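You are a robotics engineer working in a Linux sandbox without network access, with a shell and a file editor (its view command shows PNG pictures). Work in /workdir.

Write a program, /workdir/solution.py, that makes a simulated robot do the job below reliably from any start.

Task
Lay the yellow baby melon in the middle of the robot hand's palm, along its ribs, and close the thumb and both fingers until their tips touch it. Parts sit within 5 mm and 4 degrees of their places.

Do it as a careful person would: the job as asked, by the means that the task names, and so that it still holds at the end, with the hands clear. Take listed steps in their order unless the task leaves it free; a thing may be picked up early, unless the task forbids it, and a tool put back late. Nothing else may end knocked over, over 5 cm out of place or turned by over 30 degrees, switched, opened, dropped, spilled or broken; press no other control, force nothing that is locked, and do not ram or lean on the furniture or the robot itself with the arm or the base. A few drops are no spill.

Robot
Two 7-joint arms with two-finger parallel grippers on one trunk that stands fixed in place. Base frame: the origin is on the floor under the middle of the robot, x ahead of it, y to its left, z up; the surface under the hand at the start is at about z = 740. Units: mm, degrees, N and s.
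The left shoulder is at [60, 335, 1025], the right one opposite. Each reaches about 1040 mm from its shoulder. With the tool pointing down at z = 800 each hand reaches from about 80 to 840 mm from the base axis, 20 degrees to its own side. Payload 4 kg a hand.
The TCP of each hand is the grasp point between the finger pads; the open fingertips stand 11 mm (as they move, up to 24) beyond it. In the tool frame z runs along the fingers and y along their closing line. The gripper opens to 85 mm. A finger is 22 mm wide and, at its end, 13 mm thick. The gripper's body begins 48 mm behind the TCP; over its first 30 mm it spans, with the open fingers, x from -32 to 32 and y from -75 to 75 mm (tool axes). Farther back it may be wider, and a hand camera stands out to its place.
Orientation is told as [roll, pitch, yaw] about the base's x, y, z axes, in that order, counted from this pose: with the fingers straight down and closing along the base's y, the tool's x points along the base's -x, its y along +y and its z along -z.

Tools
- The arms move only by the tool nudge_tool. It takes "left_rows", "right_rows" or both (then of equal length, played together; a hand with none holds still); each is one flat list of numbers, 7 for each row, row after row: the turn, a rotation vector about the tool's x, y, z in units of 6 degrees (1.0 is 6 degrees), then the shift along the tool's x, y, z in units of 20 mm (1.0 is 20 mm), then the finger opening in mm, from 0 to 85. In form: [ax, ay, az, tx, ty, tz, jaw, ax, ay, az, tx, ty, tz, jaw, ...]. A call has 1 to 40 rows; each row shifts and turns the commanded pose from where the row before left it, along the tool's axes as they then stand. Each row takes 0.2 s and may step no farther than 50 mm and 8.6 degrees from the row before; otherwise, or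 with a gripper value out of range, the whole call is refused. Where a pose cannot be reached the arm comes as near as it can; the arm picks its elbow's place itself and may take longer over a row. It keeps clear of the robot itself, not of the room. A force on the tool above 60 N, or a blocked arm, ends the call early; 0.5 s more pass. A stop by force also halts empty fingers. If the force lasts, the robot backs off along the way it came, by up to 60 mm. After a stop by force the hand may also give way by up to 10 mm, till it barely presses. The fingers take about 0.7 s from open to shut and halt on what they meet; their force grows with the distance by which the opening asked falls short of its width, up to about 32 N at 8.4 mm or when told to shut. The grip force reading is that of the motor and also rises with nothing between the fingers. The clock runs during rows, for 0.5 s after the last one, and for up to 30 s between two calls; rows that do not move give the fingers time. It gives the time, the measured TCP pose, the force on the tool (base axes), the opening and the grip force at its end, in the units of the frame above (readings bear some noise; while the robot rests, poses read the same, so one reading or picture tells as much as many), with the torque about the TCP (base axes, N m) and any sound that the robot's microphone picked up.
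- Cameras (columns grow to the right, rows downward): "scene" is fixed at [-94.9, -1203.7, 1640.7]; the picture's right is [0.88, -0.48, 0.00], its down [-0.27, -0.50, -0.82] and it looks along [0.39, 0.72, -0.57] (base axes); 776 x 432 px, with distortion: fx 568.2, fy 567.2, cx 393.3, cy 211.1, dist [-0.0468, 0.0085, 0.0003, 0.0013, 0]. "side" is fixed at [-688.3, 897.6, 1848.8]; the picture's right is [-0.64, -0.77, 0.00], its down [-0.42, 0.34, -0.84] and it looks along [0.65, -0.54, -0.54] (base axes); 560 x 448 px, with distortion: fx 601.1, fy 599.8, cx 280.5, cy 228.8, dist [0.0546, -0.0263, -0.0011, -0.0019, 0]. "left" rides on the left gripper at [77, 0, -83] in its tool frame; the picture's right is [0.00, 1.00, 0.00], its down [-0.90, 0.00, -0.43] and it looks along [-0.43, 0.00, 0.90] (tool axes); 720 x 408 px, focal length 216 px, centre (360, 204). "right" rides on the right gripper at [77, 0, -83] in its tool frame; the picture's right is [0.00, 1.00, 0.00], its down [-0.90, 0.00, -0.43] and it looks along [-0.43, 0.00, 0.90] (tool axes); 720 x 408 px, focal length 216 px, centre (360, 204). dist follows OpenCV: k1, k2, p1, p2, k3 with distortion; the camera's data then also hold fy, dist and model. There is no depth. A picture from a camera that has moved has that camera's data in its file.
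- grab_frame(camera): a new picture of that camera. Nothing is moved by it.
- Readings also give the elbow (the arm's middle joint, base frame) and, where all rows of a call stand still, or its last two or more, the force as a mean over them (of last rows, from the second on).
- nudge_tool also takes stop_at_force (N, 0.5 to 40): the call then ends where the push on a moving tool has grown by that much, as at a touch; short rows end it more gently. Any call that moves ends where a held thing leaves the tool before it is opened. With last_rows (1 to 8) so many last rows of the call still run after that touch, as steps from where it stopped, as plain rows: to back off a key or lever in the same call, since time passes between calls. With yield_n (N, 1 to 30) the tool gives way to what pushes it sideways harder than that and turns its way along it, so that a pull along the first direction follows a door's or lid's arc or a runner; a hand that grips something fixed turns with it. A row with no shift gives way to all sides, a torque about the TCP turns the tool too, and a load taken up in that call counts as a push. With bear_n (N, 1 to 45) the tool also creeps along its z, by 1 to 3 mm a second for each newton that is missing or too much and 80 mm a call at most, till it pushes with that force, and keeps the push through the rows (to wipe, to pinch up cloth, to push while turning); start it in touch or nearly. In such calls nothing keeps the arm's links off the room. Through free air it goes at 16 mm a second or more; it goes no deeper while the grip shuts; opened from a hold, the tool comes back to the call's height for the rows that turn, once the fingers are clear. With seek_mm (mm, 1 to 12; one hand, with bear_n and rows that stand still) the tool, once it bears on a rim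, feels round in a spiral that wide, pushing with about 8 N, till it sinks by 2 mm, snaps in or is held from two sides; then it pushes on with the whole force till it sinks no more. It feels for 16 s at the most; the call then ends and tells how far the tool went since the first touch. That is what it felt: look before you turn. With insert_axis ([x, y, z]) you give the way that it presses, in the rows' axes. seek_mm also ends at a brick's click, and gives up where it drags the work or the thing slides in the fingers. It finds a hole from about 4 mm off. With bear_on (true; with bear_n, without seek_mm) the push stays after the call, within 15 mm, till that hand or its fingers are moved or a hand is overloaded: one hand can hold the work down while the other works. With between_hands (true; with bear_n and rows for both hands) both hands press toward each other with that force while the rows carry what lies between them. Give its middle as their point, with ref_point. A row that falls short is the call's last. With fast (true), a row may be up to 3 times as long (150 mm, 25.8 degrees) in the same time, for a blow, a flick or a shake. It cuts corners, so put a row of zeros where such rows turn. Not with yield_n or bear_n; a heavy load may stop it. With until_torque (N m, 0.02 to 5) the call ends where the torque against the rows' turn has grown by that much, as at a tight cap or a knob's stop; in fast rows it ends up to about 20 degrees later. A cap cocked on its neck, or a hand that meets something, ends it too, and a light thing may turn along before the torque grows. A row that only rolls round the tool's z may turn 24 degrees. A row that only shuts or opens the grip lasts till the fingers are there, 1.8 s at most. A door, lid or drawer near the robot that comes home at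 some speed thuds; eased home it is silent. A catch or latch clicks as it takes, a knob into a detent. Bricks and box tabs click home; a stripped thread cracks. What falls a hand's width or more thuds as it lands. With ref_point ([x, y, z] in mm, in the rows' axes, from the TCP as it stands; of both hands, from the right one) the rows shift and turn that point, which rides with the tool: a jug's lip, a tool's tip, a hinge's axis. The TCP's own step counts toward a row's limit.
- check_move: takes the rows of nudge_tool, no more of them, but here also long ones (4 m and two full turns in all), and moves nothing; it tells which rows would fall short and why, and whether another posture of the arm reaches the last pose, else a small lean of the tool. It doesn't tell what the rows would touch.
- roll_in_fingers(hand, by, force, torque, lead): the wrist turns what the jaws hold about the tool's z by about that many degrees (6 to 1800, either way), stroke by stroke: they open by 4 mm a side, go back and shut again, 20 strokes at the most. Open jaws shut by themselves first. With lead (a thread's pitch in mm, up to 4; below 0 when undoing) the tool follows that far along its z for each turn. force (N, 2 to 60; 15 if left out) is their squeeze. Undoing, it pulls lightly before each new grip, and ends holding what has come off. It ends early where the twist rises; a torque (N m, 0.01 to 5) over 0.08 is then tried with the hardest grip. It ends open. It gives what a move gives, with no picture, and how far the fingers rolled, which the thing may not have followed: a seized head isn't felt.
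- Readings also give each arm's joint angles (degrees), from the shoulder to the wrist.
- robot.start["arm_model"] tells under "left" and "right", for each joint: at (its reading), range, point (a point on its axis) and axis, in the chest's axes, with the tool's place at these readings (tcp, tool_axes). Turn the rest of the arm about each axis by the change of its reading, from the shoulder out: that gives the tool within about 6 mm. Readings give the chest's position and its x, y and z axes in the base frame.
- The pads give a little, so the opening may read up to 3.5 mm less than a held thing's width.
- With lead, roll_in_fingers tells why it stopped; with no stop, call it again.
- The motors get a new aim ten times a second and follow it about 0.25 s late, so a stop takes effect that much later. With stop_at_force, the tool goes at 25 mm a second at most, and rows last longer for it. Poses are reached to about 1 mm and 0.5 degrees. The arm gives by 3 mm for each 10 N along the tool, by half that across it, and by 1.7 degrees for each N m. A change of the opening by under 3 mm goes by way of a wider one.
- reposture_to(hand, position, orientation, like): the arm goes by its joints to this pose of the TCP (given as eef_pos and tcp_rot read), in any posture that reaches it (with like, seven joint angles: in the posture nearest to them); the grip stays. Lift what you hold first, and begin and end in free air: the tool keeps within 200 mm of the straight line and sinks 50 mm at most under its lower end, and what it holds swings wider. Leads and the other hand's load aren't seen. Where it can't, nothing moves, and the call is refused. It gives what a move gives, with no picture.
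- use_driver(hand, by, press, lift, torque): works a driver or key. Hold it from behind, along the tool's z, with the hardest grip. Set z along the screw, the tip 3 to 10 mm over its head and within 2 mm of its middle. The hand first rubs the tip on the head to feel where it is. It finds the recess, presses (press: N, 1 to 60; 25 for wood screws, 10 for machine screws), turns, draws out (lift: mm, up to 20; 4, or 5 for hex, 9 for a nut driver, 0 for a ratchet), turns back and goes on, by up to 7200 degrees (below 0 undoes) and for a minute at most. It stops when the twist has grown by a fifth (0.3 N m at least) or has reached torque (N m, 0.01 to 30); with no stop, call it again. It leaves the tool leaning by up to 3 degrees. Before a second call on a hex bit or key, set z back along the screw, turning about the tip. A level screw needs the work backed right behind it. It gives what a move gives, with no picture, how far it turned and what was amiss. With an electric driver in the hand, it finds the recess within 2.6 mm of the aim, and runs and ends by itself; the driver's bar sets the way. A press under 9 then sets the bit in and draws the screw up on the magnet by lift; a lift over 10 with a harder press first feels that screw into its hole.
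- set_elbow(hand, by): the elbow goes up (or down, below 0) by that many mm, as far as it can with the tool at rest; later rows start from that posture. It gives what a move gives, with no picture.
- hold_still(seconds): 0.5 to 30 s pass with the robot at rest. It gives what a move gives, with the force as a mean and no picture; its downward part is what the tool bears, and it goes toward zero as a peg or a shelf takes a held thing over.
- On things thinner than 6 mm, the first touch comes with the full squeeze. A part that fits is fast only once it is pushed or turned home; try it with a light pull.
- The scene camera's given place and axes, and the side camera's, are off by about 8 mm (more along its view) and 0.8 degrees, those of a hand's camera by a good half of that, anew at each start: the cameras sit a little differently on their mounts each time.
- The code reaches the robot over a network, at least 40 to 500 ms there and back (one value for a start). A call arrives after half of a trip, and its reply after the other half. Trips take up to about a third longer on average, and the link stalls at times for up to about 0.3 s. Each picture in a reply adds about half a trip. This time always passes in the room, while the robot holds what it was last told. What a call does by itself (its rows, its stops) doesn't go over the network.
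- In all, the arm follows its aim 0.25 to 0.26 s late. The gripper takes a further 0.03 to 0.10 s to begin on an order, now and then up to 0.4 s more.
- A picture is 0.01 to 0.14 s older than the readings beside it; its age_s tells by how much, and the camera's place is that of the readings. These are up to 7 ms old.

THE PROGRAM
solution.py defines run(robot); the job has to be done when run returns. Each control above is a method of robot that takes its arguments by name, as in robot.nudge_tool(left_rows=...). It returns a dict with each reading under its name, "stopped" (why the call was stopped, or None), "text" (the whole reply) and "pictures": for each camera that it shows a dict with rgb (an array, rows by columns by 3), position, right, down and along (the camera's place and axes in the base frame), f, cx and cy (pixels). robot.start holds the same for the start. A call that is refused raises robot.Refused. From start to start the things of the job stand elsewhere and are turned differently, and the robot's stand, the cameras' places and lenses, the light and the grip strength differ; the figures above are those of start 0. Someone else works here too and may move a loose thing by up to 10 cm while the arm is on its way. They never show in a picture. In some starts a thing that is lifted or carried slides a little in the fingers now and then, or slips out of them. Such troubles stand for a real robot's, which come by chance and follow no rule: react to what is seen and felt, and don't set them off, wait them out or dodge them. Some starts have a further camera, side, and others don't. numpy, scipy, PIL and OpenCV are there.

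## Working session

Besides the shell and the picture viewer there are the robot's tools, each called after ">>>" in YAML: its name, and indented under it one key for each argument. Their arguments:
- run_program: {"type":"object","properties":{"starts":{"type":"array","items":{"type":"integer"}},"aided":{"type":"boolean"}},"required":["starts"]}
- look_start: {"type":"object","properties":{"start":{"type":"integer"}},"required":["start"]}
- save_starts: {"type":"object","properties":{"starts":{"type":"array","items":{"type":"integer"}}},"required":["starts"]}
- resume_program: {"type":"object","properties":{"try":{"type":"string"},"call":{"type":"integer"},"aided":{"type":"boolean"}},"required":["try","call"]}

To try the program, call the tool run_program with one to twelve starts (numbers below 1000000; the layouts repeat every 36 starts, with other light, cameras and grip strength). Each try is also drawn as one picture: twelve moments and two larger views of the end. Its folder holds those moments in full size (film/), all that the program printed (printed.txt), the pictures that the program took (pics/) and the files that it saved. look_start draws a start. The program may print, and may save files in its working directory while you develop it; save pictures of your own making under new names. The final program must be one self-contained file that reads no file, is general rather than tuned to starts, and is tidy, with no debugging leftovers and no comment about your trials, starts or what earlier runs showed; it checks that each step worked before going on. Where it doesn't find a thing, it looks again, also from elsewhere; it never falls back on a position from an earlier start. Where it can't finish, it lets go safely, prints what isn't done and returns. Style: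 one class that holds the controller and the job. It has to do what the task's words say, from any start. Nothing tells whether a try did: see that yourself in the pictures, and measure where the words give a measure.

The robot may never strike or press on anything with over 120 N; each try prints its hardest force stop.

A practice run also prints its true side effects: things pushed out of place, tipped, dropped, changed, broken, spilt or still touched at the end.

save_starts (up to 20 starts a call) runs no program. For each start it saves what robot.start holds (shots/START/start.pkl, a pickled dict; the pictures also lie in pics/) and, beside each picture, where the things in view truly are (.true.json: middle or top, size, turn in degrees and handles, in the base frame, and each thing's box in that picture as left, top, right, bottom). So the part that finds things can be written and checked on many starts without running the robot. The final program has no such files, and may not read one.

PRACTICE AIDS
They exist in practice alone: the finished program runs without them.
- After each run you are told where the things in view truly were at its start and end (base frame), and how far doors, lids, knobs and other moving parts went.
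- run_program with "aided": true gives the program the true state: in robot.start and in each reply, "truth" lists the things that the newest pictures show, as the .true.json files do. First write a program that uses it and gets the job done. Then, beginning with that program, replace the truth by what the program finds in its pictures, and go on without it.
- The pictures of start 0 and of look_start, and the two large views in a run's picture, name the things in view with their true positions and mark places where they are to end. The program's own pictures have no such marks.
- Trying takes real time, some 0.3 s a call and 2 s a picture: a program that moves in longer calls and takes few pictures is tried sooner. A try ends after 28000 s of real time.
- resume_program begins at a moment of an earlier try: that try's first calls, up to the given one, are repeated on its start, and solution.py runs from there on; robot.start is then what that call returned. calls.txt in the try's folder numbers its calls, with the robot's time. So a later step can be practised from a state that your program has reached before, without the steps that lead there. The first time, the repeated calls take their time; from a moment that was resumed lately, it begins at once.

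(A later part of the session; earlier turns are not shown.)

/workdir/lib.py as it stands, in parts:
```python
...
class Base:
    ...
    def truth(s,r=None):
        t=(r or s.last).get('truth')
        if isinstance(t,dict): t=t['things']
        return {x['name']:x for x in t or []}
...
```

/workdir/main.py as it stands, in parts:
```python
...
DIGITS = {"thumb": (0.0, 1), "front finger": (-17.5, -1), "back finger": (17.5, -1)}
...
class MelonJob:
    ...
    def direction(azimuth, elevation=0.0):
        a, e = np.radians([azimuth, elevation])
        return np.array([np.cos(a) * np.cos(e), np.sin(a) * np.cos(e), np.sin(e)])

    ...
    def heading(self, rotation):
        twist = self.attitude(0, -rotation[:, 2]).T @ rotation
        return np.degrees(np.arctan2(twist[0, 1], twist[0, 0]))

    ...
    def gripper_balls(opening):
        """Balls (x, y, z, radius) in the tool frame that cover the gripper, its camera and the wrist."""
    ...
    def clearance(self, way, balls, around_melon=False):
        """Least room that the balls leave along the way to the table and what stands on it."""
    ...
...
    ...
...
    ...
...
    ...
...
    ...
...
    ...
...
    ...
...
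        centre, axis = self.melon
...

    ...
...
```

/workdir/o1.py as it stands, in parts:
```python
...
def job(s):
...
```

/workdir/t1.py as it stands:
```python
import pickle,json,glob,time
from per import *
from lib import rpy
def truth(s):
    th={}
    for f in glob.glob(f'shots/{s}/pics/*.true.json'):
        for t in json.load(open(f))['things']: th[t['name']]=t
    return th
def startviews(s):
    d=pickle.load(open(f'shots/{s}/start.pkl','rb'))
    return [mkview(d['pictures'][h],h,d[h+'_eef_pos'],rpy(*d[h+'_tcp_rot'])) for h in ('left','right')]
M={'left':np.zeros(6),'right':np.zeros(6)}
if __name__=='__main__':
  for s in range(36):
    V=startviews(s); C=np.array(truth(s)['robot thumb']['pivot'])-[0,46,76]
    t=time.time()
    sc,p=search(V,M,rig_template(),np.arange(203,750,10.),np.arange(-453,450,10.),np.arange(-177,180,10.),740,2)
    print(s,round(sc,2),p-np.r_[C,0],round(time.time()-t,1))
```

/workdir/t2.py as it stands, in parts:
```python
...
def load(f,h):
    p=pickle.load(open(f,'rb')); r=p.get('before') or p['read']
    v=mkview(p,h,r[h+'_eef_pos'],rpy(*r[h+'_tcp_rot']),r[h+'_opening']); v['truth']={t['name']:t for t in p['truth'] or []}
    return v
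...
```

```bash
        position = np.array([340.0, shoulder[1] + np.sign(shoulder[1]) * 140, TABLE + 360])
        return position, self.attitude(self.bearing(hand, position) + 180)

    def park(self, hand):
        goal = self.parking_pose(hand)
        if norm(self.pose(hand)[0] - goal[0]) > 20 and not self.travel(hand, [[goal]]):
            raise RuntimeError(f"the {hand} arm could not move out of the way")

    def make_room(self, hand):
        """Park the arm that is not to work."""
        self.park(HANDS[1 - HANDS.index(hand)])

    def unwind(self, hand):
        """Bring the arm to its parking place with the elbow up and the wrist in the middle of its range."""
        position, rotation = self.pose(hand)
        self.move(hand, [(np.r_[min(position[0], 420), position[1], TABLE + 360], rotation)])
        position, rotation = self.parking_pose(hand)
        angles = Rotation.from_matrix(rotation @ POINTING_DOWN).as_euler("xyz", degrees=True)
        like = [self.bearing(hand, position) * self.joints[hand]["axis"][0][2], 0, 0, 95, 0, 85, 0]
        try:
            self.state = self.robot.reposture_to(hand=hand, position=position.tolist(), orientation=angles.tolist(),
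                                                 like=[float(angle) for angle in like])
        except self.robot.Refused:
            self.park(hand)

    def nearer_hand(self, *points):
        return min(HANDS, key=lambda hand: max(norm((point - self.shoulder(hand))[:2]) for point in points))

    # Pictures

    def view(self, name, picture):
        """A picture with its camera, the last row that the gripper leaves free and the table's colour."""
        view = {"name": name, "rgb": picture["rgb"].astype(np.float32), "origin": np.array(picture["position"], float),
                "axes": np.array([picture["right"], picture["down"], picture["along"]], float).T,
                "f": picture["f"], "middle": np.array([picture["cx"], picture["cy"]]) - 0.5,
                "last row": picture["rgb"].shape[0] - 2}
        if name in HANDS:
            position, rotation = self.pose(name)
            view["last row"] = self.project(view, position + rotation @ [12, 0, 16], np.zeros(6))[1]
        pixels = self.project(view, np.mgrid[260:720:15, -450:450:15, TABLE:TABLE + 1].reshape(3, -1).T)
        columns, rows = np.rint(pixels[self.inside(view, pixels)]).astype(int).T
        colours = view["rgb"][rows, columns] if len(rows) > 20 else view["rgb"][::8, ::8].reshape(-1, 3)
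        view["table"] = np.median(colours[colours[:, 0] <= np.percentile(colours[:, 0], 70)], axis=0)
        return view

    def look(self, hand):
        return self.view(hand, self.robot.grab_frame(camera=hand)["pictures"][hand])

    def camera(self, view, mount=None):
        """Place and axes of the camera, corrected by how it sits on its mount."""
        if mount is None:
            mount = self.mounts.get(view["name"], np.zeros(6))
        return view["origin"] + view["axes"] @ mount[3:], view["axes"] @ self.turn(mount[:3])

    def project(self, view, points, mount=None):
        origin, axes = self.camera(view, mount)
        seen = (points - origin) @ axes
        return view["f"] * seen[..., :2] / np.maximum(seen[..., 2:], 1e-3) + view["middle"]

    @staticmethod
    def inside(view, pixels):
        return ((pixels > 1) & (pixels < [view["rgb"].shape[1] - 2, view["last row"]])).all(-1)

    @staticmethod
    def sample(image, pixels):
        return map_coordinates(image, [pixels[..., 1], pixels[..., 0]], order=1, mode="nearest")

    def look_around(self, hand, target):
        """Pictures of the target from above and from two sides."""
        self.make_room(hand)
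        self.set_jaw(hand, WIDE)
        bearing = self.bearing(hand, target)
        views = []
        for side in (-1, 0, 1) if self.wrist_twist(hand, self.pose(hand)) < 0 else (1, 0, -1):
            heading = bearing + 180 + 85 * side
            ways = []
            for back, aside, distance in product((0.25, 0.5, 0.8), (0.2, 0), (150, 190, 250)):
                up = UP - back * self.direction(bearing) - aside * abs(side) * self.direction(heading)
                ways.append([(target + distance * up / norm(up), self.attitude(heading, up))])
            if self.travel(hand, ways):
                views.append(self.look(hand))
        return views

    def survey(self):
        """Yield pictures of the table, strip by strip."""
        for y, x in product((100, 350, -150, -400), (400, 550)):
            spot = np.array([x, y, TABLE + 330.0])
            hand = self.nearer_hand(spot)
            self.make_room(hand)
            self.set_jaw(hand, WIDE)
            if self.travel(hand, [[(spot, self.attitude(heading))] for heading in (90, 270)]):
                yield self.look(hand)

    def search(self, views, bright, dark, xs, ys, yaws):
        """Score and place on the table at which a pattern of bright and dark points fits best."""
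        pattern = np.array(bright + dark, float)
        weights = np.r_[np.full(len(bright), 0.5 / len(bright)), np.full(len(dark), -0.5 / len(dark))]
        grid = np.array(list(product(xs, ys, [TABLE])))
        images = [cv2.GaussianBlur(np.clip(np.log((view["rgb"][..., 2] + 5) / (view["table"][2] + 5)) / 0.35 - 1.2,
                                           -1, 1), (0, 0), 2) for view in views]
        scores = np.zeros((len(yaws), len(grid)))
        for (k, yaw), (view, image) in product(enumerate(yaws), zip(views, images)):
            pixels = self.project(view, grid[:, None] + pattern @ self.turn(yaw * UP).T)
            seen = self.inside(view, pixels)
            pixels = np.rint(pixels * seen[..., None]).astype(int)
            scores[k] += (image[pixels[..., 1], pixels[..., 0]] * seen) @ weights
        k, cell = np.unravel_index(scores.argmax(), scores.shape)
        return scores.max(), np.r_[grid[cell], yaws[k]]

    # The leaflet and the rig

    def find_leaflet(self):
        """Note where the leaflet stands, so that the arms keep clear of it."""
        bright = [(x, -96 + z / 2, z) for x in (-195, -100, 0, 100, 195) for z in (15, 15, 125, 240)]
        dark = [(x, y, 0) for x in (-190, -95, 0, 95, 190) for y in (-115, -150)]
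        dark += [(x, -96 + z / 2, z) for x in (-232, 232) for z in (0, 20, 40)]
        score, place = self.search(self.first_views, bright, dark, np.arange(300, 1000, 15), np.arange(-750, 750, 15),
                                   np.arange(-180, 1, 6))
        self.leaflet = place if score > 0.8 else None

    def rig_pattern(self):
        bright = [(x, y, PAD[2]) for x in (-32, 0, 32) for y in (-19, 0, 19)]
        bright += [(x, y, PLATE[2]) for x in (-50, 50) for y in (-64, 64)]
        dark = [(x, y, 0) for x in (-78, 78) for y in (-60, 0, 60)] + [(x, y, 0) for x in (-50, 50) for y in (-95, 95)]
        dark += [(-23, 105, 110), (23, 105, 110), (-41, -105, 110), (41, -105, 110)]
        for x, side in DIGITS.values():
            bright += [(x, side * 71, 86)] + [(x, side * 105, 112)] * 2
            dark += [(x, side * 48, 86), (x, side * 90, 93), (x, side * 130, 110)]
        return bright, dark

    def rig_edges(self, view, rig, mount, slack):
        """Points on the outlines of pad and plate, with the pixels and normals of their edges in the picture."""
        outline = []
        for (x, y, z), side, k in product((PAD, PLATE), (-1, 1), np.linspace(-0.88, 0.88, 16)):
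            outline += [(side * x, k * y, z, side, 0, 0), (k * x, side * y, z, 0, side, 0)]
        points, outward = np.hsplit(np.array(outline), 2)
        rays = self.to_local(rig, self.camera(view, mount)[0]) - points
        rays /= norm(rays, axis=1, keepdims=True)
        unhidden = self.rig_distance(points[:, None] + rays[:, None] * np.arange(10, 160, 5.0)[:, None]).min(1) > 2
        pixels, along, beyond = (self.project(view, self.to_world(rig, points + offset), mount)
                                 for offset in (0, np.cross(outward, UP), outward))
        normals = (along - pixels)[:, ::-1] * [1, -1]
        normals *= (np.sign(np.sum(normals * (beyond - pixels), axis=1)) / norm(normals, axis=1))[:, None]
        seen = unhidden & self.inside(view, pixels)
        points, pixels, normals = points[seen], pixels[seen], normals[seen]

        offsets = np.arange(-26, 26.01, 0.125)
        grey = cv2.GaussianBlur(view["rgb"].min(2), (0, 0), 0.7)
        profiles = self.sample(grey, pixels[:, None] + offsets[:, None] * normals[:, None])
        falls, offsets = profiles[:, :-16] - profiles[:, 16:], offsets[8:-8]
        contrast = falls / (profiles[:, :-16] + 10)
        each = np.arange(len(points))
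        shifts = np.array(list(product(range(-slack, slack + 1), repeat=2))) @ normals.T
        shift = shifts[np.maximum(contrast, 0)[each, np.searchsorted(offsets, shifts)].sum(1).argmax()]
        away = abs(offsets - shift[:, None])
        best = np.where(away < 3, falls, -np.inf).argmax(1)
        found = (contrast[each, best] > 0.18) & (away[each, best] < 2.8)
        return points[found], (pixels + offsets[best, None] * normals)[found], normals[found], len(points)

    def fit_rig(self, views, rig):
        """Rig and camera mount that agree with the edges, and the share of the outline that they explain."""
        values = np.r_[rig, np.zeros(8)]
        for slack, scale in ((14, 1.5), (6, 0.7), (0, 0.4), (0, 0.4)):
            edges = [self.rig_edges(view, values[:4], values[4:10], slack) for view in views]

            def misses(x):
                return np.concatenate([
                    np.sum((self.project(view, self.to_world(x[:4], points), x[4:10]) - pixels) * normals, axis=1)
                    + np.where(points[:, 2] > PLATE[2], x[10], x[11])
                    for view, (points, pixels, normals, _) in zip(views, edges)])

            def residuals(x):
                miss = misses(x) / scale
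                return np.r_[miss / (1 + miss ** 2) ** 0.25, x[4:7] / 0.4, x[7:10] / 4, (x[2] - TABLE) / 3, x[10:] / 0.4]

            values = least_squares(residuals, values).x
        return values[:4], values[4:10], (abs(misses(values)) < 0.8).sum() / max(1, sum(edge[3] for edge in edges))

    def measure_rig(self, hand):
        """Measure the rig from close by, and with it how this hand's camera sits."""
        views = self.look_around(hand, self.to_world(self.rig, [0, 0, PAD[2]]))
        if len(views) < 2:
            return False
        x, y, _, yaw = self.rig
        near = np.arange(-18, 19, 3)
        _, rig = self.search(views, *self.rig_pattern(), x + near, y + near, yaw + np.arange(-12, 13))
        rig, mount, share = self.fit_rig(views, rig)
        if share > 0.6:
            self.rig, self.mounts[hand] = rig, mount
        return share > 0.6

    def find_rig(self):
        spots = [spot for view in self.first_views for spot in self.sightings(view)]
        melon = [min(spots, key=lambda spot: spot[0])[1]] if spots else []
        first = [view for view in self.first_views if view["name"] in HANDS]
        for views in chain([first], ([view] for view in self.survey())):
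            score, rig = self.search(views, *self.rig_pattern(), np.arange(200, 760, 10), np.arange(-500, 510, 10),
                                     np.arange(-180, 180, 10))
            if score > 0.45:
                self.rig = rig
                self.hand = self.nearer_hand(rig[:3], *melon)
                if self.measure_rig(self.hand):
                    return
        raise RuntimeError("the robot hand was not found")

    def digit_angle(self, views, name):
        """The angle at which the digit's round tip stands out best in the pictures."""
        angles = np.arange(0, 96.1, 0.5)
        _, knuckles, tips = np.moveaxis([self.digit(name, angle) for angle in angles], 1, 0)
        knuckles, tips = self.to_world(self.rig, knuckles), self.to_world(self.rig, tips)
        arc = np.radians(np.arange(-80, 81, 10))[:, None, None]
        scores = np.zeros(len(angles))
        for view in views:
            rays = tips - self.camera(view)[0]
            across = np.cross(rays, tips - knuckles)
            ahead = np.cross(across, rays)
            rim = (np.cos(arc) * ahead / norm(ahead, axis=1, keepdims=True)
                   + np.sin(arc) * across / norm(across, axis=1, keepdims=True))
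            blue = np.log(cv2.GaussianBlur(view["rgb"][..., 2], (0, 0), 0.8) + 20)
            within, beyond = (self.sample(blue, self.project(view, tips + rim * (TIP_RADIUS + d))) for d in (-2, 2))
            scores += np.clip(within - beyond, -0.2, 0.7).mean(0)
        return angles[scores.argmax()]

    # The melon

    @staticmethod
    def yellow_blobs(view):
        """How yellow each pixel is, and the labels, boxes and middles of the clearly yellow patches."""
        red, green, blue = np.moveaxis(cv2.GaussianBlur(view["rgb"], (0, 0), 0.6), -1, 0)
        yellow = np.maximum(red - blue * float((view["table"][0] + 1) / (view["table"][2] + 1)), 0)
        mask = (yellow > 0.5 * red + 8) & (green > 0.45 * red) & (red > 1.3 * view["table"][0])
        mask = cv2.morphologyEx(mask.astype(np.uint8), cv2.MORPH_OPEN, np.ones((3, 3)))
        return (yellow, *cv2.connectedComponentsWithStats(mask)[1:])

    def sightings(self, view):
        """Yellow patches of the melon's size on the table, as (bright share of their surround, place)."""
        _, labels, boxes, middles = self.yellow_blobs(view)
        origin, axes = self.camera(view)
        spots = []
        for label in range(1, len(boxes)):
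            ray = np.r_[(middles[label] - view["middle"]) / view["f"], 1]
            distance = view["f"] * np.sqrt(3400 * norm(ray) ** 3 / boxes[label, 4])
            ray = axes @ ray / norm(ray)
            to_table = (TABLE + MELON_RADIUS - origin[2]) / min(ray[2], -0.1)
            spot = origin + ray * min(distance, to_table)
            on_rig = self.rig is not None and self.rig_distance(self.to_local(self.rig, spot)) < 50
            if not on_rig:
                spot = origin + ray * to_table
            within_reach = spot[0] > 150 and min(norm(spot - self.shoulder(hand)) for hand in HANDS) < 900
            behind_leaflet = self.leaflet_distance(np.linspace(origin, spot, 60)).min() < -12
            if 0.75 < distance / norm(spot - origin) < 1.9 and within_reach and not behind_leaflet:
                patch = (labels == label).astype(np.uint8)
                surround = cv2.dilate(patch, np.ones((15, 15))) > cv2.dilate(patch, np.ones((7, 7)))
                spots.append(((view["rgb"][surround][:, 0] > 1.7 * view["table"][0]).mean(), spot))
        return spots

    def tangent_planes(self, view, spot):
        """Planes (normal, offset) through the camera that graze the yellow outline around the spot."""
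        yellow, labels, boxes, middles = self.yellow_blobs(view)
        origin, axes = self.camera(view)
        size = view["f"] * 50 / norm(spot - origin)
        near = (norm(middles - self.project(view, spot), axis=1) < size) & (boxes[:, 4] > 0.02 * size ** 2)
        mask = (near[labels] & (labels > 0)).astype(np.uint8)
        if not mask.any():
            return np.zeros((0, 4))
        level = cv2.dilate(yellow * mask, np.ones((5, 5)))
        share = np.where(level > 0, yellow / np.maximum(level, 1), 0).astype(np.float32)
        rows, columns = np.nonzero(cv2.resize(share, None, fx=3, fy=3) > 0.5)
        pixels = (np.c_[columns, rows] - 1) / 3 - view["middle"]
        outward = np.array([self.direction(angle)[:2] for angle in range(0, 360, 10)])
        normals = np.c_[outward, -(pixels @ outward.T).max(0) / view["f"]] @ axes.T
        normals /= norm(normals, axis=1, keepdims=True)
        return np.c_[normals, normals @ origin]

    @staticmethod
    def melon_reach(normals, axis):
        """How far the melon reaches from its middle in these directions."""
        along = np.minimum(abs(normals @ axis), 1)
        return ((MELON_HALF * along) ** MELON_POWER
                + (MELON_RADIUS * np.sqrt(1 - along ** 2)) ** MELON_POWER) ** (1 / MELON_POWER)

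    def fit_melon(self, views, spot, slope=None):
        """Middle and axis of the melon near the spot, or None. With a slope, that and the height count as known."""
        planes = np.vstack([self.tangent_planes(view, spot) for view in views])
        if len(planes) < (72 if slope is None else 36):
            return None

        def misses(x):
            return (planes[:, :3] @ x[:3] + self.melon_reach(planes[:, :3], self.direction(*x[3:])) - planes[:, 3]) / 0.7

        def residuals(x):
            miss = misses(x)
            hidden = np.sqrt(np.log1p(miss ** 2))
            known = [np.arctan(x[4] / 10) * 3] if slope is None else [x[2] - spot[2], x[4] - slope]
            return np.r_[np.where(miss > 0, hidden, miss / (1 + miss ** 2) ** 0.25), known]

        starts = [(yaw, slope or 0) for yaw in range(0, 360, 60)] + [(0, 80)]
        best = min((least_squares(residuals, np.r_[spot, start]) for start in starts), key=lambda fit: fit.cost).x
        if (abs(misses(best)) < 2).mean() < 0.6 or best[2] < TABLE + MELON_RADIUS - 10:
            return None
        return best[:3], self.direction(*best[3:])

    def measure_melon(self, spot):
        """Look at the spot from close by and follow the melon till it is measured; False if it is not there."""
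        for _ in range(4):
            hand = self.nearer_hand(spot, self.rig[:3])
            if norm((spot - self.shoulder(self.hand))[:2]) > 700 and hand != self.hand:
                if hand in self.mounts or self.measure_rig(hand):
                    self.hand = hand
            views = self.look_around(self.hand, spot)
            spots = [place for view in views[::-1] for _, place in self.sightings(view)]
            if not spots:
                return False
            nearest = min(norm(place - spot) for place in spots)
            seen = next(place for place in spots if norm(place - spot) < nearest + 100)
            self.melon = self.fit_melon(views, seen)
            if self.melon is not None and norm(self.melon[0] - spot) < 40:
                self.angles = {name: self.digit_angle(views, name) for name in DIGITS} if self.in_palm() else self.angles
                return True
            spot = seen if self.melon is None else self.melon[0]
        return False

    def find_melon(self, views, hint=None):
        """Measure the melon: first at the hint, then where the pictures or a survey of the table show it."""
        if hint is not None and self.measure_melon(hint):
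            return
        for group in chain([views], ([view] for view in self.survey())):
            spots = sorted((spot for view in group for spot in self.sightings(view)), key=lambda spot: spot[0])
            if any(self.measure_melon(place) for bright, place in spots[:2] if bright < 0.85):
                return
        raise RuntimeError("the melon was not found")

    def still_there(self):
        """Whether a new picture shows the melon where it was measured."""
        centre, axis = self.melon
        seen = self.fit_melon([self.look(self.hand)], centre, np.degrees(np.arcsin(axis[2])))
        return seen is not None and norm(seen[0] - centre) < 5 and norm(np.cross(seen[1], axis)) < 0.2

    def in_palm(self):
        return norm(self.to_local(self.rig, self.melon[0]) - SEAT) < 25

    def seated(self, shift, turn):
        """Whether the melon lies in the middle of the palm and along the ribs, within these limits."""
        centre, axis = self.melon
        x, y, z = self.to_local(self.rig, centre) - SEAT
        along, across, rise = abs(axis @ self.turn(self.rig[3] * UP))
        return np.hypot(x, y) < shift and abs(z) < 6 and np.degrees(np.arctan2(across, along)) < turn and rise < 0.17

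    def gap(self, name):
        """The distance between the digit's tip and the melon."""
        centre, axis = self.melon
        tip = self.to_world(self.rig, self.digit(name, self.angles[name])[2])
        normals = np.array([self.direction(a, e) for a in range(0, 360, 4) for e in range(-20, 90, 3)])
        return (normals @ (tip - centre) - self.melon_reach(normals, axis)).max() - TIP_RADIUS

    # Laying the melon

    def grasps(self):
        """Ways down to a grip across the melon that keep clear of everything else, the best first."""
        centre, axis = self.melon
        ready, holding = self.gripper_balls(READY), self.gripper_balls(2 * MELON_RADIUS)
        side = np.cross(UP, axis) / norm(np.cross(UP, axis))
        rated = []
        for toward, flip, lean, shift in product((1, -1), (1, -1), (0, 15, 25, 35, 45, 55, 65), (0, 8, 16)):
            up = self.turn(side * toward * lean) @ np.cross(axis, side)
            if up[2] < 0.4 or (lean > 45 and shift == 0):
                continue
            rotation = np.column_stack([np.cross(flip * side, -up), flip * side, -up])
            position = centre + toward * shift * axis + 3 * UP
            lowest = (position[2] + holding[:48, :3] @ rotation[2] - holding[:48, 3]).min()
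            position[2] += np.clip(self.rig[2] + 10 - lowest, 0, 6)
            melon = self.melon_balls(rotation.T @ (centre - position), rotation.T @ axis)
            way = [(position + 90 * up, rotation), (position, rotation)]
            way.insert(0, self.from_above(way[0], np.vstack([ready, melon])))
            lifted = [way[0], way[1], (position + 12 * up, rotation)]
            room = min(self.clearance(way, ready), self.clearance(way, holding), self.clearance(lifted, melon) + 4)
            if room > 2.5:
                twist = max(0, abs(self.wrist_twist(self.hand, way[0])) - 90)
                rated.append((lean / 10 + shift / 5 + max(0, 9 - room) + twist / 100, way))
        return [way for _, way in sorted(rated, key=lambda entry: entry[0])[:12]]

    def holding(self):
        return 42 < self.state[f"{self.hand}_opening"] < 62

    def back_out(self, hand, way):
        """Return to the beginning of a way that the tool is somewhere along."""
        height = self.pose(hand)[0][2]
        return self.move(hand, [pose for pose in way[:0:-1] if pose[0][2] > height] + way[:1], step=12)

    def pick(self):
        """Grip the melon and lift it; False if it has moved or is not in the fingers."""
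        hand = self.hand
        ways = self.grasps()
        self.set_jaw(hand, READY)
        way = self.travel(hand, ways)
        if way is None:
            raise RuntimeError("there is no free way to grip the melon")
        if not (self.move(hand, way[:2], step=8, stop_at_force=8) and self.still_there()
                and self.move(hand, way[1:], step=5, stop_at_force=4) and self.still_there()):
            self.back_out(hand, way)
            return False
        centre, axis = self.melon
        position, rotation = self.pose(hand)
        self.set_jaw(hand, SHUT)
        if not self.holding():
            self.set_jaw(hand, READY)
            self.back_out(hand, way)
            return False
        centre, axis = rotation.T @ (centre - position) * [1, 0, 1], rotation.T @ axis * [1, 0, 1]
        self.grip = {"melon": (centre, axis / norm(axis)), "way": way}
        self.melon = None
        self.move(hand, way[1::-1], step=10)
        return self.holding()

    def set_down(self, pose):
        """Lower the held melon toward the pose till it rests, open the fingers and rise."""
        hand = self.hand
        position, rotation = pose
        if self.move(hand, [(position + 24 * UP, rotation)], step=5, stop_at_force=5):
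            self.move(hand, [(position + 22 * UP, rotation)], step=2)
        heights = []
        while self.holding() and len(heights) < 4:
            self.move(hand, [(position - 10 * UP, rotation)], step=1, stop_at_force=3)
            heights.append(self.pose(hand)[0][2] - position[2])
            if heights[-1] < 3 or (len(heights) > 1 and heights[-2] - heights[-1] < 1.5):
                break
        self.grip = None
        self.set_jaw(hand, READY)
        self.move(hand, [(self.pose(hand)[0] + 90 * UP, rotation)], step=10)

    def lay(self):
        """Carry the melon to the palm and lay it there; False if it was lost on the way."""
        hand = self.hand
        centre, axis = self.grip["melon"]
        held = np.column_stack([axis, [0, 1, 0], np.cross(axis, [0, 1, 0])])
        held *= [1, 1, 1] if held[2, 2] < 0 else [-1, 1, -1]
        balls = self.tool_balls(hand)
        ways = []
        for yaw in (self.rig[3], self.rig[3] + 180):
            rotation = self.turn(yaw * UP) @ held.T
            goal = (self.to_world(self.rig, SEAT) - rotation @ centre, rotation)
            ways.append([self.from_above(goal, balls, 45), goal])
        ways.sort(key=lambda way: abs(self.wrist_twist(hand, way[0])) - 500 * way[0][1][0, 2])
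        way = self.travel(hand, ways)
        if not self.holding():
            return False
        if way is None:
            raise RuntimeError("there is no free way to the palm")
        self.set_down(way[-1])
        return True

    def seat_melon(self):
        """Pick and lay the melon till it is seen to lie right."""
        self.find_melon(self.first_views)
        for attempt in range(12):
            if self.seated(*((2.2, 2.2) if attempt < 3 else (3.5, 3.2))):
                return
            spot = self.melon[0]
            if self.pick() and self.lay():
                spot = self.to_world(self.rig, SEAT)
            elif self.grip is not None:
                self.grip = None
                position, rotation = self.pose(self.hand)
                spot = np.r_[position[:2], TABLE + MELON_RADIUS]
                self.move(self.hand, [(np.r_[position[:2], max(position[2], TABLE + 190)], rotation)], step=10, still=8)
            self.melon = None
            self.find_melon([], spot)
        raise RuntimeError("the melon does not lie right")

    # Closing the digits

    def push_pose(self, name, angle, heading, gap=0.0):
        """Pose at which the flank of the shut gripper meets the back of the digit's tip."""
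        side = DIGITS[name][1]
        lean = max(0.0, 40 - angle * 40 / 45)
        _, knuckle, tip = self.digit(name, angle)
        contact = tip - 4 * (tip - knuckle) / 38 + (TIP_RADIUS + gap) * self.direction(side * 90, angle - 30)
        up = self.direction(side * 90, 90 - lean)
        position = contact + 24 * up + 13 * self.direction(side * 90, -lean)
        return self.to_world(self.rig, position), self.turn(self.rig[3] * UP) @ self.attitude(heading, up)

    def close_digit(self, name):
        """Push the digit round till the melon stops it, and draw back."""
        begin = max(0.0, self.angles[name] - 3)
        outward = self.direction(self.rig[3] + DIGITS[name][1] * 90)
        swept = np.append(np.arange(begin, 75, 3), max(begin, 75))
        balls = self.gripper_balls(SHUT)
        ways = []
        for heading in (180, 0):
            behind = self.push_pose(name, begin, heading, 12)
            beside = (behind[0] + 25 * outward + 40 * UP, behind[1])
            ways.append([self.from_above(beside, balls), beside, behind]
                        + [self.push_pose(name, angle, heading) for angle in (begin, max(begin, 45), 90)])
        position, rotation = ways[0][2]
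        wrist = position - 300 * rotation[:, 2]
        for hand in sorted(HANDS, key=lambda hand: norm(wrist - self.shoulder(hand))):
            self.make_room(hand)
            self.set_jaw(hand, SHUT)
            way = self.travel(hand, ways)
            if way is not None:
                break
        else:
            raise RuntimeError(f"the {name} is out of reach")
        heading = 180 if way is ways[0] else 0
        self.move(hand, way[1:2], step=15)
        poses = [self.push_pose(name, angle, heading) for angle in swept]
        angle = swept[-1]
        if self.move(hand, way[2:3] + poses, step=5, stop_at_force=12):
            while angle < 98 and not self.resisted(hand, outward):
                start = self.push_pose(name, angle, heading)
                angle += 1
                self.move(hand, [self.push_pose(name, angle, heading)], start=start, still=4)
        else:
            angle = swept[np.argmin([norm(pose[0] - self.pose(hand)[0]) for pose in poses])]
        self.angles[name] = max(0.0, angle - 5)
        clear = self.push_pose(name, angle, heading, 18)
        self.move(hand, [clear, self.from_above((clear[0] + 10 * outward, clear[1]), balls, 15)], step=6)

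    def resisted(self, hand, outward):
        """Whether the tool is pushed outward harder than a free digit would, by two readings."""
        if np.dot(self.state[f"{hand}_contact_force"], outward) < 2.5:
            return False
        self.state = self.robot.hold_still(seconds=0.8)
        return np.dot(self.state[f"{hand}_contact_force"], outward) > 2.5

    def close_hand(self):
        """Close the thumb, then the fingers, till pictures show each tip on the melon."""
        apart = list(DIGITS)
        for _ in range(4):
            for name in apart:
                self.close_digit(name)
            if not self.measure_melon(self.to_world(self.rig, SEAT)) or not self.seated(4.5, 4):
                self.undone.insert(0, "keep the melon in the middle of the palm")
                raise RuntimeError("the melon is not seen in its place")
            apart = [name for name in DIGITS if self.gap(name) > 2.5]
            self.undone = [f"close the {name}" for name in apart]
            if not apart:
                return
        raise RuntimeError("not every tip stays on the melon")

    # The job

    def withdraw(self):
        """Put down whatever is still held and take both hands away."""
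        if self.grip is not None and self.holding():
            way = self.grip["way"]
            if self.travel(self.hand, [way]):
                self.move(self.hand, way[1:2], step=8, stop_at_force=8)
                self.set_down(way[-1])
            else:
                position, rotation = self.pose(self.hand)
                self.set_down((np.r_[position[:2], TABLE + MELON_RADIUS + 5], rotation))
        for hand in HANDS:
            self.park(hand)

    def run(self):
        try:
            self.find_leaflet()
            for hand in HANDS:
                self.unwind(hand)
            self.find_rig()
            self.seat_melon()
            self.undone.pop(0)
            self.close_hand()
        except (RuntimeError, self.robot.Refused) as trouble:
            print(f"Stopped: {trouble}. Not done: {', '.join(self.undone)}.")
        try:
            self.withdraw()
        except (RuntimeError, self.robot.Refused) as trouble:
            print(f"The hands are not parked: {trouble}.")
        if not self.undone:
            print("The melon lies in the palm, and the thumb and both fingers touch it.")


def run(robot):
    MelonJob(robot).run()
E
cat > o1.py <<'E'
import pickle,time,types,sys,numpy as np
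from t1 import truth
from main import *
np.set_printoptions(suppress=True,precision=2,linewidth=200)
def job(s):
    return MelonJob(types.SimpleNamespace(start=pickle.load(open(f'shots/{s}/start.pkl','rb'))))
if __name__=='__main__':
  for s in range(36):
    j=job(s); T=truth(s); t=time.time()
    sc=[]; o=j.search
    def w(*a):
        r=o(*a); sc.append(r); return r
    j.search=w
    j.find_leaflet(); L=T.get('leaflet')
    spots=sorted([(round(b,2),v['name'],(p-T['baby melon']['centre']).round().tolist()[:2]) for v in j.first_views for b,p in j.sightings(v)])
    print(s,round(sc[0][0],2),sc[0][1]-np.r_[L['centre'][:2],740,L['yaw']] if L else ('?',sc[0][1]),round(time.time()-t,1),spots)
E
python o1.py
```

```text
0 2.39 ('?', array([ 675., -465.,  740.,  -90.])) 5.2 [(np.float64(0.0), 'left', [4.0, -5.0]), (np.float64(0.0), 'right', [2.0, 3.0]), (np.float64(0.0), 'scene', [10.0, 48.0]), (np.float64(0.0), 'side', [1.0, -12.0])]
1 2.38 [-3. -5.  0. -1.] 4.4 [(np.float64(0.0), 'left', [-5.0, 2.0]), (np.float64(0.0), 'right', [2.0, 4.0]), (np.float64(0.0), 'scene', [-20.0, -21.0]), (np.float64(0.0), 'side', [5.0, -13.0])]
2 2.63 [ 4.  1.  0. -2.] 3.8 [(np.float64(0.0), 'left', [5.0, 3.0]), (np.float64(0.0), 'scene', [-4.0, -1.0]), (np.float64(0.01), 'side', [-7.0, 5.0])]
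3 2.71 [-5.  3.  0. -2.] 4.2 [(np.float64(0.0), 'left', [-4.0, -3.0]), (np.float64(0.0), 'right', [-7.0, 10.0]), (np.float64(0.0), 'scene', [11.0, 4.0]), (np.float64(0.05), 'side', [-20.0, -20.0])]
4 2.29 [ 9. -7.  0.  1.] 4.2 [(np.float64(0.0), 'left', [-0.0, -4.0]), (np.float64(0.0), 'right', [12.0, -2.0]), (np.float64(0.0), 'side', [1.0, -2.0]), (np.float64(0.02), 'scene', [12.0, 8.0])]
5 2.28 [-7. -7.  0.  5.] 5.9 [(np.float64(0.13), 'left', [3.0, -3.0]), (np.float64(0.14), 'scene', [-5.0, -15.0]), (np.float64(0.22), 'right', [-5.0, 5.0]), (np.float64(0.33), 'side', [-22.0, -16.0])]
6 1.96 [ 9. -6.  0. -3.] 4.6 [(np.float64(0.0), 'left', [-1.0, -5.0]), (np.float64(0.06), 'scene', [6.0, -14.0]), (np.float64(0.18), 'right', [-7.0, -1.0]), (np.float64(0.24), 'side', [1.0, -11.0])]
7 2.49 [-2.  0.  0. -2.] 4.5 [(np.float64(0.0), 'right', [11.0, 1.0]), (np.float64(0.07), 'side', [1.0, 9.0]), (np.float64(0.52), 'scene', [4.0, -17.0])]
8 2.43 [-8. -3.  0.  0.] 3.5 [(np.float64(0.0), 'left', [-6.0, 2.0]), (np.float64(0.02), 'side', [8.0, -5.0]), (np.float64(0.11), 'right', [-4.0, 15.0]), (np.float64(0.25), 'scene', [-24.0, -18.0])]
9 1.63 ('?', array([ 840., -240.,  740.,  -84.])) 5.3 [(np.float64(0.0), 'left', [-5.0, -2.0]), (np.float64(0.0), 'right', [-3.0, -1.0]), (np.float64(0.0), 'scene', [11.0, 8.0]), (np.float64(0.1), 'side', [-30.0, -3.0])]
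10 1.72 [-11.  37.   0.   1.] 4.8 [(np.float64(0.0), 'left', [-6.0, 8.0]), (np.float64(0.0), 'right', [-2.0, 7.0]), (np.float64(0.0), 'scene', [-17.0, 26.0]), (np.float64(0.0), 'side', [-5.0, 11.0])]
11 2.14 ('?', array([ 765., -345.,  740., -102.])) 5.1 [(np.float64(0.0), 'left', [8.0, 1.0]), (np.float64(0.0), 'right', [7.0, 3.0]), (np.float64(0.0), 'scene', [-7.0, -8.0]), (np.float64(0.41), 'side', [7.0, 25.0])]
12 2.61 [ 2.  9.  0. -3.] 4.5 [(np.float64(0.0), 'left', [-4.0, -4.0]), (np.float64(0.0), 'right', [-5.0, 1.0]), (np.float64(0.0), 'scene', [-12.0, -4.0]), (np.float64(0.0), 'side', [-9.0, 12.0])]
13 3.0 [ 9. -4.  0. -2.] 5.4 [(np.float64(0.0), 'left', [-1.0, 5.0]), (np.float64(0.04), 'scene', [0.0, -4.0]), (np.float64(0.19), 'side', [-6.0, 3.0]), (np.float64(0.22), 'right', [18.0, 6.0]), (np.float64(0.37), 'right', [-33.0, 6.0])]
14 2.53 [-5. -5.  0. -2.] 4.8 [(np.float64(0.0), 'left', [1.0, -1.0]), (np.float64(0.0), 'right', [-10.0, 1.0]), (np.float64(0.0), 'side', [2.0, 8.0]), (np.float64(0.07), 'scene', [-15.0, -11.0]), (np.float64(0.97), 'side', [154.0, -855.0]), (np.float64(1.0), 'side', [109.0, -901.0]), (np.float64(1.0), 'side', [200.0, -977.0])]
15 1.61 ('?', array([ 810., -345.,  740.,  -90.])) 5.7 [(np.float64(0.01), 'right', [-1.0, 10.0]), (np.float64(0.02), 'scene', [22.0, 3.0]), (np.float64(0.03), 'left', [-4.0, 1.0]), (np.float64(0.47), 'side', [-35.0, -10.0])]
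16 2.48 [-3. 15.  0. -3.] 4.8 [(np.float64(0.0), 'left', [-3.0, -5.0]), (np.float64(0.0), 'right', [-4.0, -1.0]), (np.float64(0.0), 'scene', [-1.0, 13.0]), (np.float64(0.0), 'side', [-2.0, 5.0])]
17 2.63 [-3. -8.  0.  1.] 5.6 [(np.float64(0.0), 'left', [-1.0, 1.0]), (np.float64(0.0), 'right', [-6.0, -5.0]), (np.float64(0.0), 'scene', [4.0, -9.0]), (np.float64(0.36), 'side', [8.0, -33.0])]
18 1.91 [ 1. -2.  0.  0.] 4.4 [(np.float64(0.0), 'left', [-1.0, -5.0]), (np.float64(0.0), 'side', [-2.0, 2.0]), (np.float64(0.14), 'right', [-6.0, 11.0]), (np.float64(0.15), 'scene', [-12.0, -19.0])]
19 2.54 [13. 27.  0. -3.] 6.0 [(np.float64(0.0), 'left', [3.0, -0.0]), (np.float64(0.0), 'side', [-4.0, -12.0]), (np.float64(0.5), 'scene', [15.0, 43.0]), (np.float64(0.58), 'right', [8.0, 2.0])]
20 2.4 ('?', array([ 750., -360.,  740.,  -78.])) 4.8 [(np.float64(0.0), 'left', [3.0, -3.0]), (np.float64(0.0), 'right', [0.0, 1.0]), (np.float64(0.0), 'scene', [8.0, -2.0]), (np.float64(0.0), 'side', [17.0, 6.0])]
21 2.64 [ 6. -1.  0.  0.] 5.5 [(np.float64(0.04), 'right', [3.0, 1.0]), (np.float64(0.11), 'left', [-1.0, 4.0]), (np.float64(0.59), 'scene', [-5.0, -11.0]), (np.float64(0.61), 'side', [-0.0, -2.0])]
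22 2.18 [ 6.  2.  0. -3.] 4.6 [(np.float64(0.0), 'left', [-9.0, -5.0]), (np.float64(0.0), 'right', [0.0, 21.0]), (np.float64(0.0), 'scene', [4.0, -19.0]), (np.float64(0.0), 'side', [-5.0, 10.0])]
23 2.52 ('?', array([ 690., -450.,  740.,  -90.])) 5.7 [(np.float64(0.0), 'left', [6.0, 2.0]), (np.float64(0.0), 'right', [-0.0, 4.0]), (np.float64(0.0), 'scene', [-4.0, 11.0]), (np.float64(0.21), 'side', [12.0, 7.0])]
24 2.88 [ 8.  2.  0. -1.] 5.0 [(np.float64(0.0), 'left', [7.0, -1.0]), (np.float64(0.0), 'right', [-0.0, -1.0]), (np.float64(0.0), 'scene', [9.0, 1.0]), (np.float64(0.02), 'side', [7.0, 4.0])]
25 2.31 [5. 1. 0. 3.] 5.5 [(np.float64(0.09), 'left', [-1.0, -18.0]), (np.float64(0.21), 'right', [-0.0, 2.0]), (np.float64(0.32), 'scene', [19.0, -31.0])]
26 2.24 [-5. -4.  0.  0.] 4.4 [(np.float64(0.1), 'right', [-4.0, -0.0]), (np.float64(0.11), 'side', [-0.0, 17.0]), (np.float64(0.19), 'left', [-8.0, 4.0]), (np.float64(0.32), 'scene', [11.0, -6.0])]
27 2.49 ('?', array([ 750., -420.,  740.,  -90.])) 5.4 [(np.float64(0.0), 'right', [6.0, -1.0]), (np.float64(0.0), 'scene', [-0.0, -21.0]), (np.float64(0.28), 'side', [0.0, -4.0])]
28 2.55 [ 7.  4.  0. -5.] 4.7 [(np.float64(0.0), 'left', [-6.0, 6.0]), (np.float64(0.0), 'right', [-1.0, 14.0]), (np.float64(0.0), 'scene', [9.0, 6.0]), (np.float64(0.28), 'side', [7.0, -4.0])]
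29 2.22 [ -4. -10.   0.   2.] 5.6 [(np.float64(0.0), 'left', [-2.0, -10.0]), (np.float64(0.0), 'scene', [-4.0, 1.0]), (np.float64(0.0), 'side', [3.0, -33.0]), (np.float64(0.04), 'right', [1.0, 4.0])]
30 2.61 [ 2. -4.  0.  0.] 5.2 [(np.float64(0.06), 'left', [6.0, 4.0]), (np.float64(0.23), 'right', [5.0, -3.0]), (np.float64(0.28), 'scene', [5.0, -16.0]), (np.float64(0.53), 'side', [-8.0, -30.0])]
31 2.7 ('?', array([ 675., -195.,  740., -102.])) 5.5 [(np.float64(0.0), 'left', [-1.0, -5.0]), (np.float64(0.0), 'right', [2.0, 6.0]), (np.float64(0.0), 'scene', [-13.0, -15.0]), (np.float64(0.0), 'side', [6.0, 9.0])]
32 2.69 [ 4. -2.  0.  0.] 4.7 [(np.float64(0.0), 'left', [3.0, 1.0]), (np.float64(0.0), 'side', [-10.0, 6.0]), (np.float64(0.04), 'right', [-3.0, -13.0]), (np.float64(0.11), 'scene', [-6.0, -6.0])]
33 2.05 [10.  4.  0. -5.] 5.4 [(np.float64(0.0), 'left', [-3.0, -7.0]), (np.float64(0.0), 'right', [-2.0, 22.0]), (np.float64(0.0), 'side', [20.0, 5.0]), (np.float64(0.23), 'scene', [-12.0, -29.0])]
34 2.09 [ 9. 12.  0.  0.] 5.1 [(np.float64(0.0), 'left', [5.0, -5.0]), (np.float64(0.0), 'right', [-5.0, 1.0]), (np.float64(0.0), 'scene', [32.0, -5.0]), (np.float64(0.0), 'side', [-3.0, -6.0])]
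35 2.94 ('?', array([ 705., -420.,  740.,  -90.])) 5.5 [(np.float64(0.0), 'left', [-1.0, -3.0]), (np.float64(0.0), 'right', [-14.0, -14.0]), (np.float64(0.0), 'scene', [7.0, -10.0]), (np.float64(0.01), 'side', [-9.0, 9.0])]
```

```bash
cd /workdir; cat > o2.py <<'E'
from o1 import *
import glob
def views(j,fs,h):
    out=[]
    for f in fs:
        p=pickle.load(open(f,'rb')); j.state=p.get('before') or p['read']
        v=j.view(h,p); v['truth']={t['name']:t for t in p['truth'] or []}; out.append(v)
    return out
if __name__=='__main__':
  for s in (3,4,8,13,17,22,31,35):
    j=job(s); V=views(j,sorted(glob.glob(f'runs/009_start{s}/p*.pkl'))[:8],'left'); T=truth(s)
    C=np.r_[np.array(T['robot thumb']['pivot'])-[0,46,76],0]; t=time.time()
    near=np.arange(-18,19,3); W=[V[i] for i in (0,1,3)]
    _,rig=j.search(W,*j.rig_pattern(),C[0]+7+near,C[1]-5+near,np.arange(-12,13)+4)
    r,m,sh=j.fit_rig(W,rig); j.rig=r; j.mounts['left']=m
    M=np.array(T['baby melon']['centre']); f=j.fit_melon(V[5:8],M+[5,5,0])
    print(s,rig-C,r-C,m,round(sh,2),round(time.time()-t,1),[j.digit_angle(W,n) for n in DIGITS],f and (f[0]-M,round((np.degrees(np.arctan2(f[1][1],f[1][0]))-T['baby melon']['yaw']+90)%180-90,1),round(f[1][2],2)))
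  j=job(0); W=views(j,sorted(glob.glob('runs/004_start0/p*.pkl')),'right')
  j.rig,j.mounts['right'],sh=j.fit_rig(W,np.array([370,-120,740,0.])); print(j.rig,sh)
  for run in ('007','008'):
    V=views(j,sorted(glob.glob(f'runs/{run}_start0/p*.pkl'))[-2:],'right')
    j.melon=j.fit_melon(V,np.array([370,-120,851.])); j.angles={n:j.digit_angle(V,n) for n in DIGITS}
    print(j.melon,j.angles,[V[-1]['truth']['robot '+n]['now'] for n in DIGITS],V[-1]['truth']['baby melon'],j.melon and [j.gap(n) for n in DIGITS])
E
python o2.py; cat > o3.py <<'E'
from o1 import *
def plan(j,c,yaw):
    j.melon=(np.array(c,float),j.direction(yaw)); j.hand='left'
    W=j.grasps()
    if not W: return None
    w=W[0]; up=-w[-1][1][:,2]
    return round(np.degrees(np.arccos(up[2]))),(w[-1][0]-c).round().tolist(),round(j.heading(w[-1][1])),round(j.clearance(w,j.gripper_balls(72)),1),round(w[0][0][2]-740),len(W)
if __name__=='__main__':
  for s in range(36):
    j=job(s); T=truth(s); j.rig=np.r_[np.array(T['robot thumb']['pivot'])-[0,46,76],0]
    L=T.get('leaflet'); j.leaflet=np.r_[L['centre'][:2],740,L['yaw']] if L else None
    t=time.time(); m=T['baby melon']; print(s,np.array(m['centre'])-j.rig[:3],m['yaw'],plan(j,m['centre'],m['yaw']),round(time.time()-t,1))
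E
python o3.py
```

```text
3 [ 1.  1.  0. -1.] [ 0.86 -0.58 -3.13  0.28] [-0.12  0.05 -0.44  2.57 -3.36 13.84] 1.0 1.6 [np.float64(2.5), np.float64(10.0), np.float64(9.0)] (array([ 1.33,  0.86, -7.2 ]), np.float64(0.6), np.float64(0.02))
4 [ 4. -2.  0. -2.] [-0.85 -1.32 -4.34  0.42] [ 0.24  0.15 -0.18  1.34 -6.08 10.85] 0.99 1.3 [np.float64(1.5), np.float64(0.0), np.float64(0.0)] (array([ 0.  , -0.16, -8.09]), np.float64(0.5), np.float64(-0.01))
8 [ 1. -2.  0. -1.] [-0.61  1.17 -5.11 -0.49] [ 0.13 -0.25 -0.01 -1.05 -3.09 13.84] 0.99 1.2 [np.float64(3.5), np.float64(0.0), np.float64(0.0)] (array([-0.32,  0.62, -6.92]), np.float64(-0.2), np.float64(-0.0))
13 [ 1.  4.  0. -2.] [ 0.75 -0.1  -4.72  0.45] [ 0.03 -0.08 -0.3  -2.02 -0.19  0.77] 1.0 1.2 [np.float64(0.0), np.float64(4.5), np.float64(0.0)] (array([ 0.38,  0.43, -8.53]), np.float64(-0.2), np.float64(0.03))
17 [ 1.  4.  0. -3.] [-1.48 -0.4  -2.49  0.19] [ 0.33 -0.18 -0.1   0.25 -3.94  9.77] 1.0 1.4 [np.float64(0.0), np.float64(11.0), np.float64(8.5)] (array([-0.99, -0.52, -7.19]), np.float64(0.3), np.float64(-0.04))
22 [-5. -2.  0.  0.] [-0.67  0.98 -5.05  0.19] [-0.2   0.07  0.06  4.71  0.15 13.89] 1.0 1.2 [np.float64(2.0), np.float64(0.0), np.float64(5.5)] (array([ 0.34,  1.64, -9.23]), np.float64(0.5), np.float64(-0.0))
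31 [ 4. -5.  0.  0.] [-0.11  2.73  6.46 -0.08] [ 0.34 -0.43 -0.02  6.78  0.53  6.06] 0.99 1.5 [np.float64(2.5), np.float64(18.5), np.float64(0.0)] (array([ 2.28, -0.21,  2.52]), np.float64(0.6), np.float64(0.05))
35 [ 4. -2.  0. -2.] [ 0.41 -2.17 -5.97  0.04] [-0.03 -0.16 -0.01  1.08 -5.46  9.02] 0.98 1.2 [np.float64(6.5), np.float64(10.5), np.float64(0.0)] (array([ 0.77, -1.48, -9.17]), np.float64(-0.0), np.float64(-0.02))
[ 369.08 -119.75  739.58    0.05] 0.9304932735426009
(array([ 373.1 , -124.61,  845.98]), array([1.  , 0.04, 0.04])) {'thumb': np.float64(83.5), 'front finger': np.float64(5.0), 'back finger': np.float64(3.0)} [80.7, -0.0, -0.0] {'name': 'baby melon', 'centre': [371.0, -120.0, 851.0], 'size': [79.0, 54.0, 54.0], 'yaw': 0.0, 'tilt': 1, 'foot_top_z': [823.0, 878.0]} [np.float64(2.9536692975972727), np.float64(60.30930588040333), np.float64(61.382671625296695)]
(array([ 371.14, -118.04,  849.96]), array([ 1.  , -0.  , -0.05])) {'thumb': np.float64(80.0), 'front finger': np.float64(84.0), 'back finger': np.float64(82.5)} [79.6, 82.2, 81.3] {'name': 'baby melon', 'centre': [372.0, -118.0, 851.0], 'size': [79.0, 54.0, 54.0], 'yaw': 0.0, 'tilt': 1, 'foot_top_z': [823.0, 878.0]} [np.float64(-0.9410216617933642), np.float64(-2.2213798681816534), np.float64(-0.20695752382819776)]
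0 [ 85. 378.  27.] -44.0 (0, [0.0, 0.0, 4.0], 136, np.float64(14.7), 121, 12) 1.4
1 [115. 173.  27.] -32.0 (0, [0.0, 0.0, 4.0], 148, np.float64(14.7), 121, 12) 1.7
2 [-119.  176.   27.] -112.0 (0, [0.0, 0.0, 4.0], 68, np.float64(14.7), 121, 12) 1.3
3 [ 69. 305.  27.] 69.0 (0, [0.0, 0.0, 4.0], 69, np.float64(14.7), 121, 12) 1.5
4 [-124.  182.   27.] 83.0 (0, [0.0, 0.0, 4.0], 83, np.float64(14.7), 121, 12) 1.3
5 [-96. 200.  27.] -131.0 (0, [0.0, 0.0, 4.0], 49, np.float64(14.7), 121, 12) 1.3
6 [-80. 146.  27.] 74.0 (15, [0.0, 0.0, 4.0], 74, np.float64(14.4), 118, 12) 1.4
7 [-119.  276.   27.] 78.0 (0, [0.0, 0.0, 4.0], 78, np.float64(14.7), 121, 12) 1.4
8 [-101.  177.   27.] 118.0 (0, [0.0, 0.0, 4.0], 118, np.float64(14.7), 121, 12) 1.4
9 [ 86. 218.  27.] 44.0 (0, [0.0, 0.0, 4.0], -136, np.float64(14.7), 121, 12) 1.3
10 [114. 158.  27.] -9.0 (0, [0.0, 0.0, 4.0], 171, np.float64(14.7), 121, 12) 1.4
11 [ 94. 196.  27.] 65.0 (0, [0.0, 0.0, 4.0], -115, np.float64(14.7), 121, 12) 1.4
12 [119. 151.  27.] -162.0 (0, [0.0, 0.0, 4.0], -162, np.float64(14.7), 121, 12) 1.5
13 [ 11. 144.  27.] -179.0 (45, [0.0, 0.0, 3.0], -179, np.float64(10.7), 109, 12) 1.7
14 [ 77. 234.  27.] 165.0 (0, [0.0, 0.0, 4.0], 165, np.float64(14.7), 121, 12) 1.3
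15 [-114.  296.   27.] -17.0 (0, [0.0, 0.0, 4.0], 163, np.float64(14.7), 121, 12) 1.3
16 [ 85. 204.  27.] -65.0 (0, [0.0, 0.0, 4.0], 115, np.float64(14.7), 121, 12) 1.9
17 [ 67. 338.  27.] -29.0 (0, [0.0, 0.0, 4.0], 151, np.float64(14.7), 121, 12) 1.3
18 [-84. 155.  27.] -95.0 (0, [0.0, 0.0, 4.0], 85, np.float64(14.7), 121, 12) 1.4
19 [-38. 138.  27.] -2.0 (15, [0.0, 0.0, 4.0], 178, np.float64(11.1), 148, 12) 1.8
20 [ 84. 340.  27.] 1.0 (0, [0.0, 0.0, 4.0], -179, np.float64(14.7), 121, 12) 1.2
21 [-96. 284.  27.] -122.0 (0, [0.0, 0.0, 4.0], -122, np.float64(14.7), 121, 12) 1.3
22 [ 60. 344.  27.] 52.0 (0, [0.0, 0.0, 4.0], -128, np.float64(14.7), 121, 12) 1.2
23 [-12. 380.  27.] 140.0 (0, [0.0, 0.0, 4.0], 140, np.float64(14.7), 121, 12) 1.1
24 [ 98. 141.  26.] 84.0 (0, [0.0, 0.0, 5.0], 84, np.float64(14.7), 121, 12) 1.4
25 [-85. 187.  27.] -68.0 (0, [0.0, 0.0, 4.0], 112, np.float64(13.7), 121, 12) 1.3
26 [-90. 294.  27.] -14.0 (0, [0.0, 0.0, 4.0], 166, np.float64(14.7), 121, 12) 1.3/workdir/o3.py:7: RuntimeWarning: invalid value encountered in arccos
  return round(np.degrees(np.arccos(up[2]))),(w[-1][0]-c).round().tolist(),round(j.heading(w[-1][1])),round(j.clearance(w,j.gripper_balls(72)),1),round(w[0][0][2]-740),len(W)
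Traceback (most recent call last):
  File "/workdir/o3.py", line 12, in <module>
    t=time.time(); m=T['baby melon']; print(s,np.array(m['centre'])-j.rig[:3],m['yaw'],plan(j,m['centre'],m['yaw']),round(time.time()-t,1))
                                                                                       ~~~~^^^^^^^^^^^^^^^^^^^^^^^^
  File "/workdir/o3.py", line 7, in plan
    return round(np.degrees(np.arccos(up[2]))),(w[-1][0]-c).round().tolist(),round(j.heading(w[-1][1])),round(j.clearance(w,j.gripper_balls(72)),1),round(w[0][0][2]-740),len(W)
           ~~~~~^^^^^^^^^^^^^^^^^^^^^^^^^^^^^^
ValueError: cannot convert float NaN to integer
```

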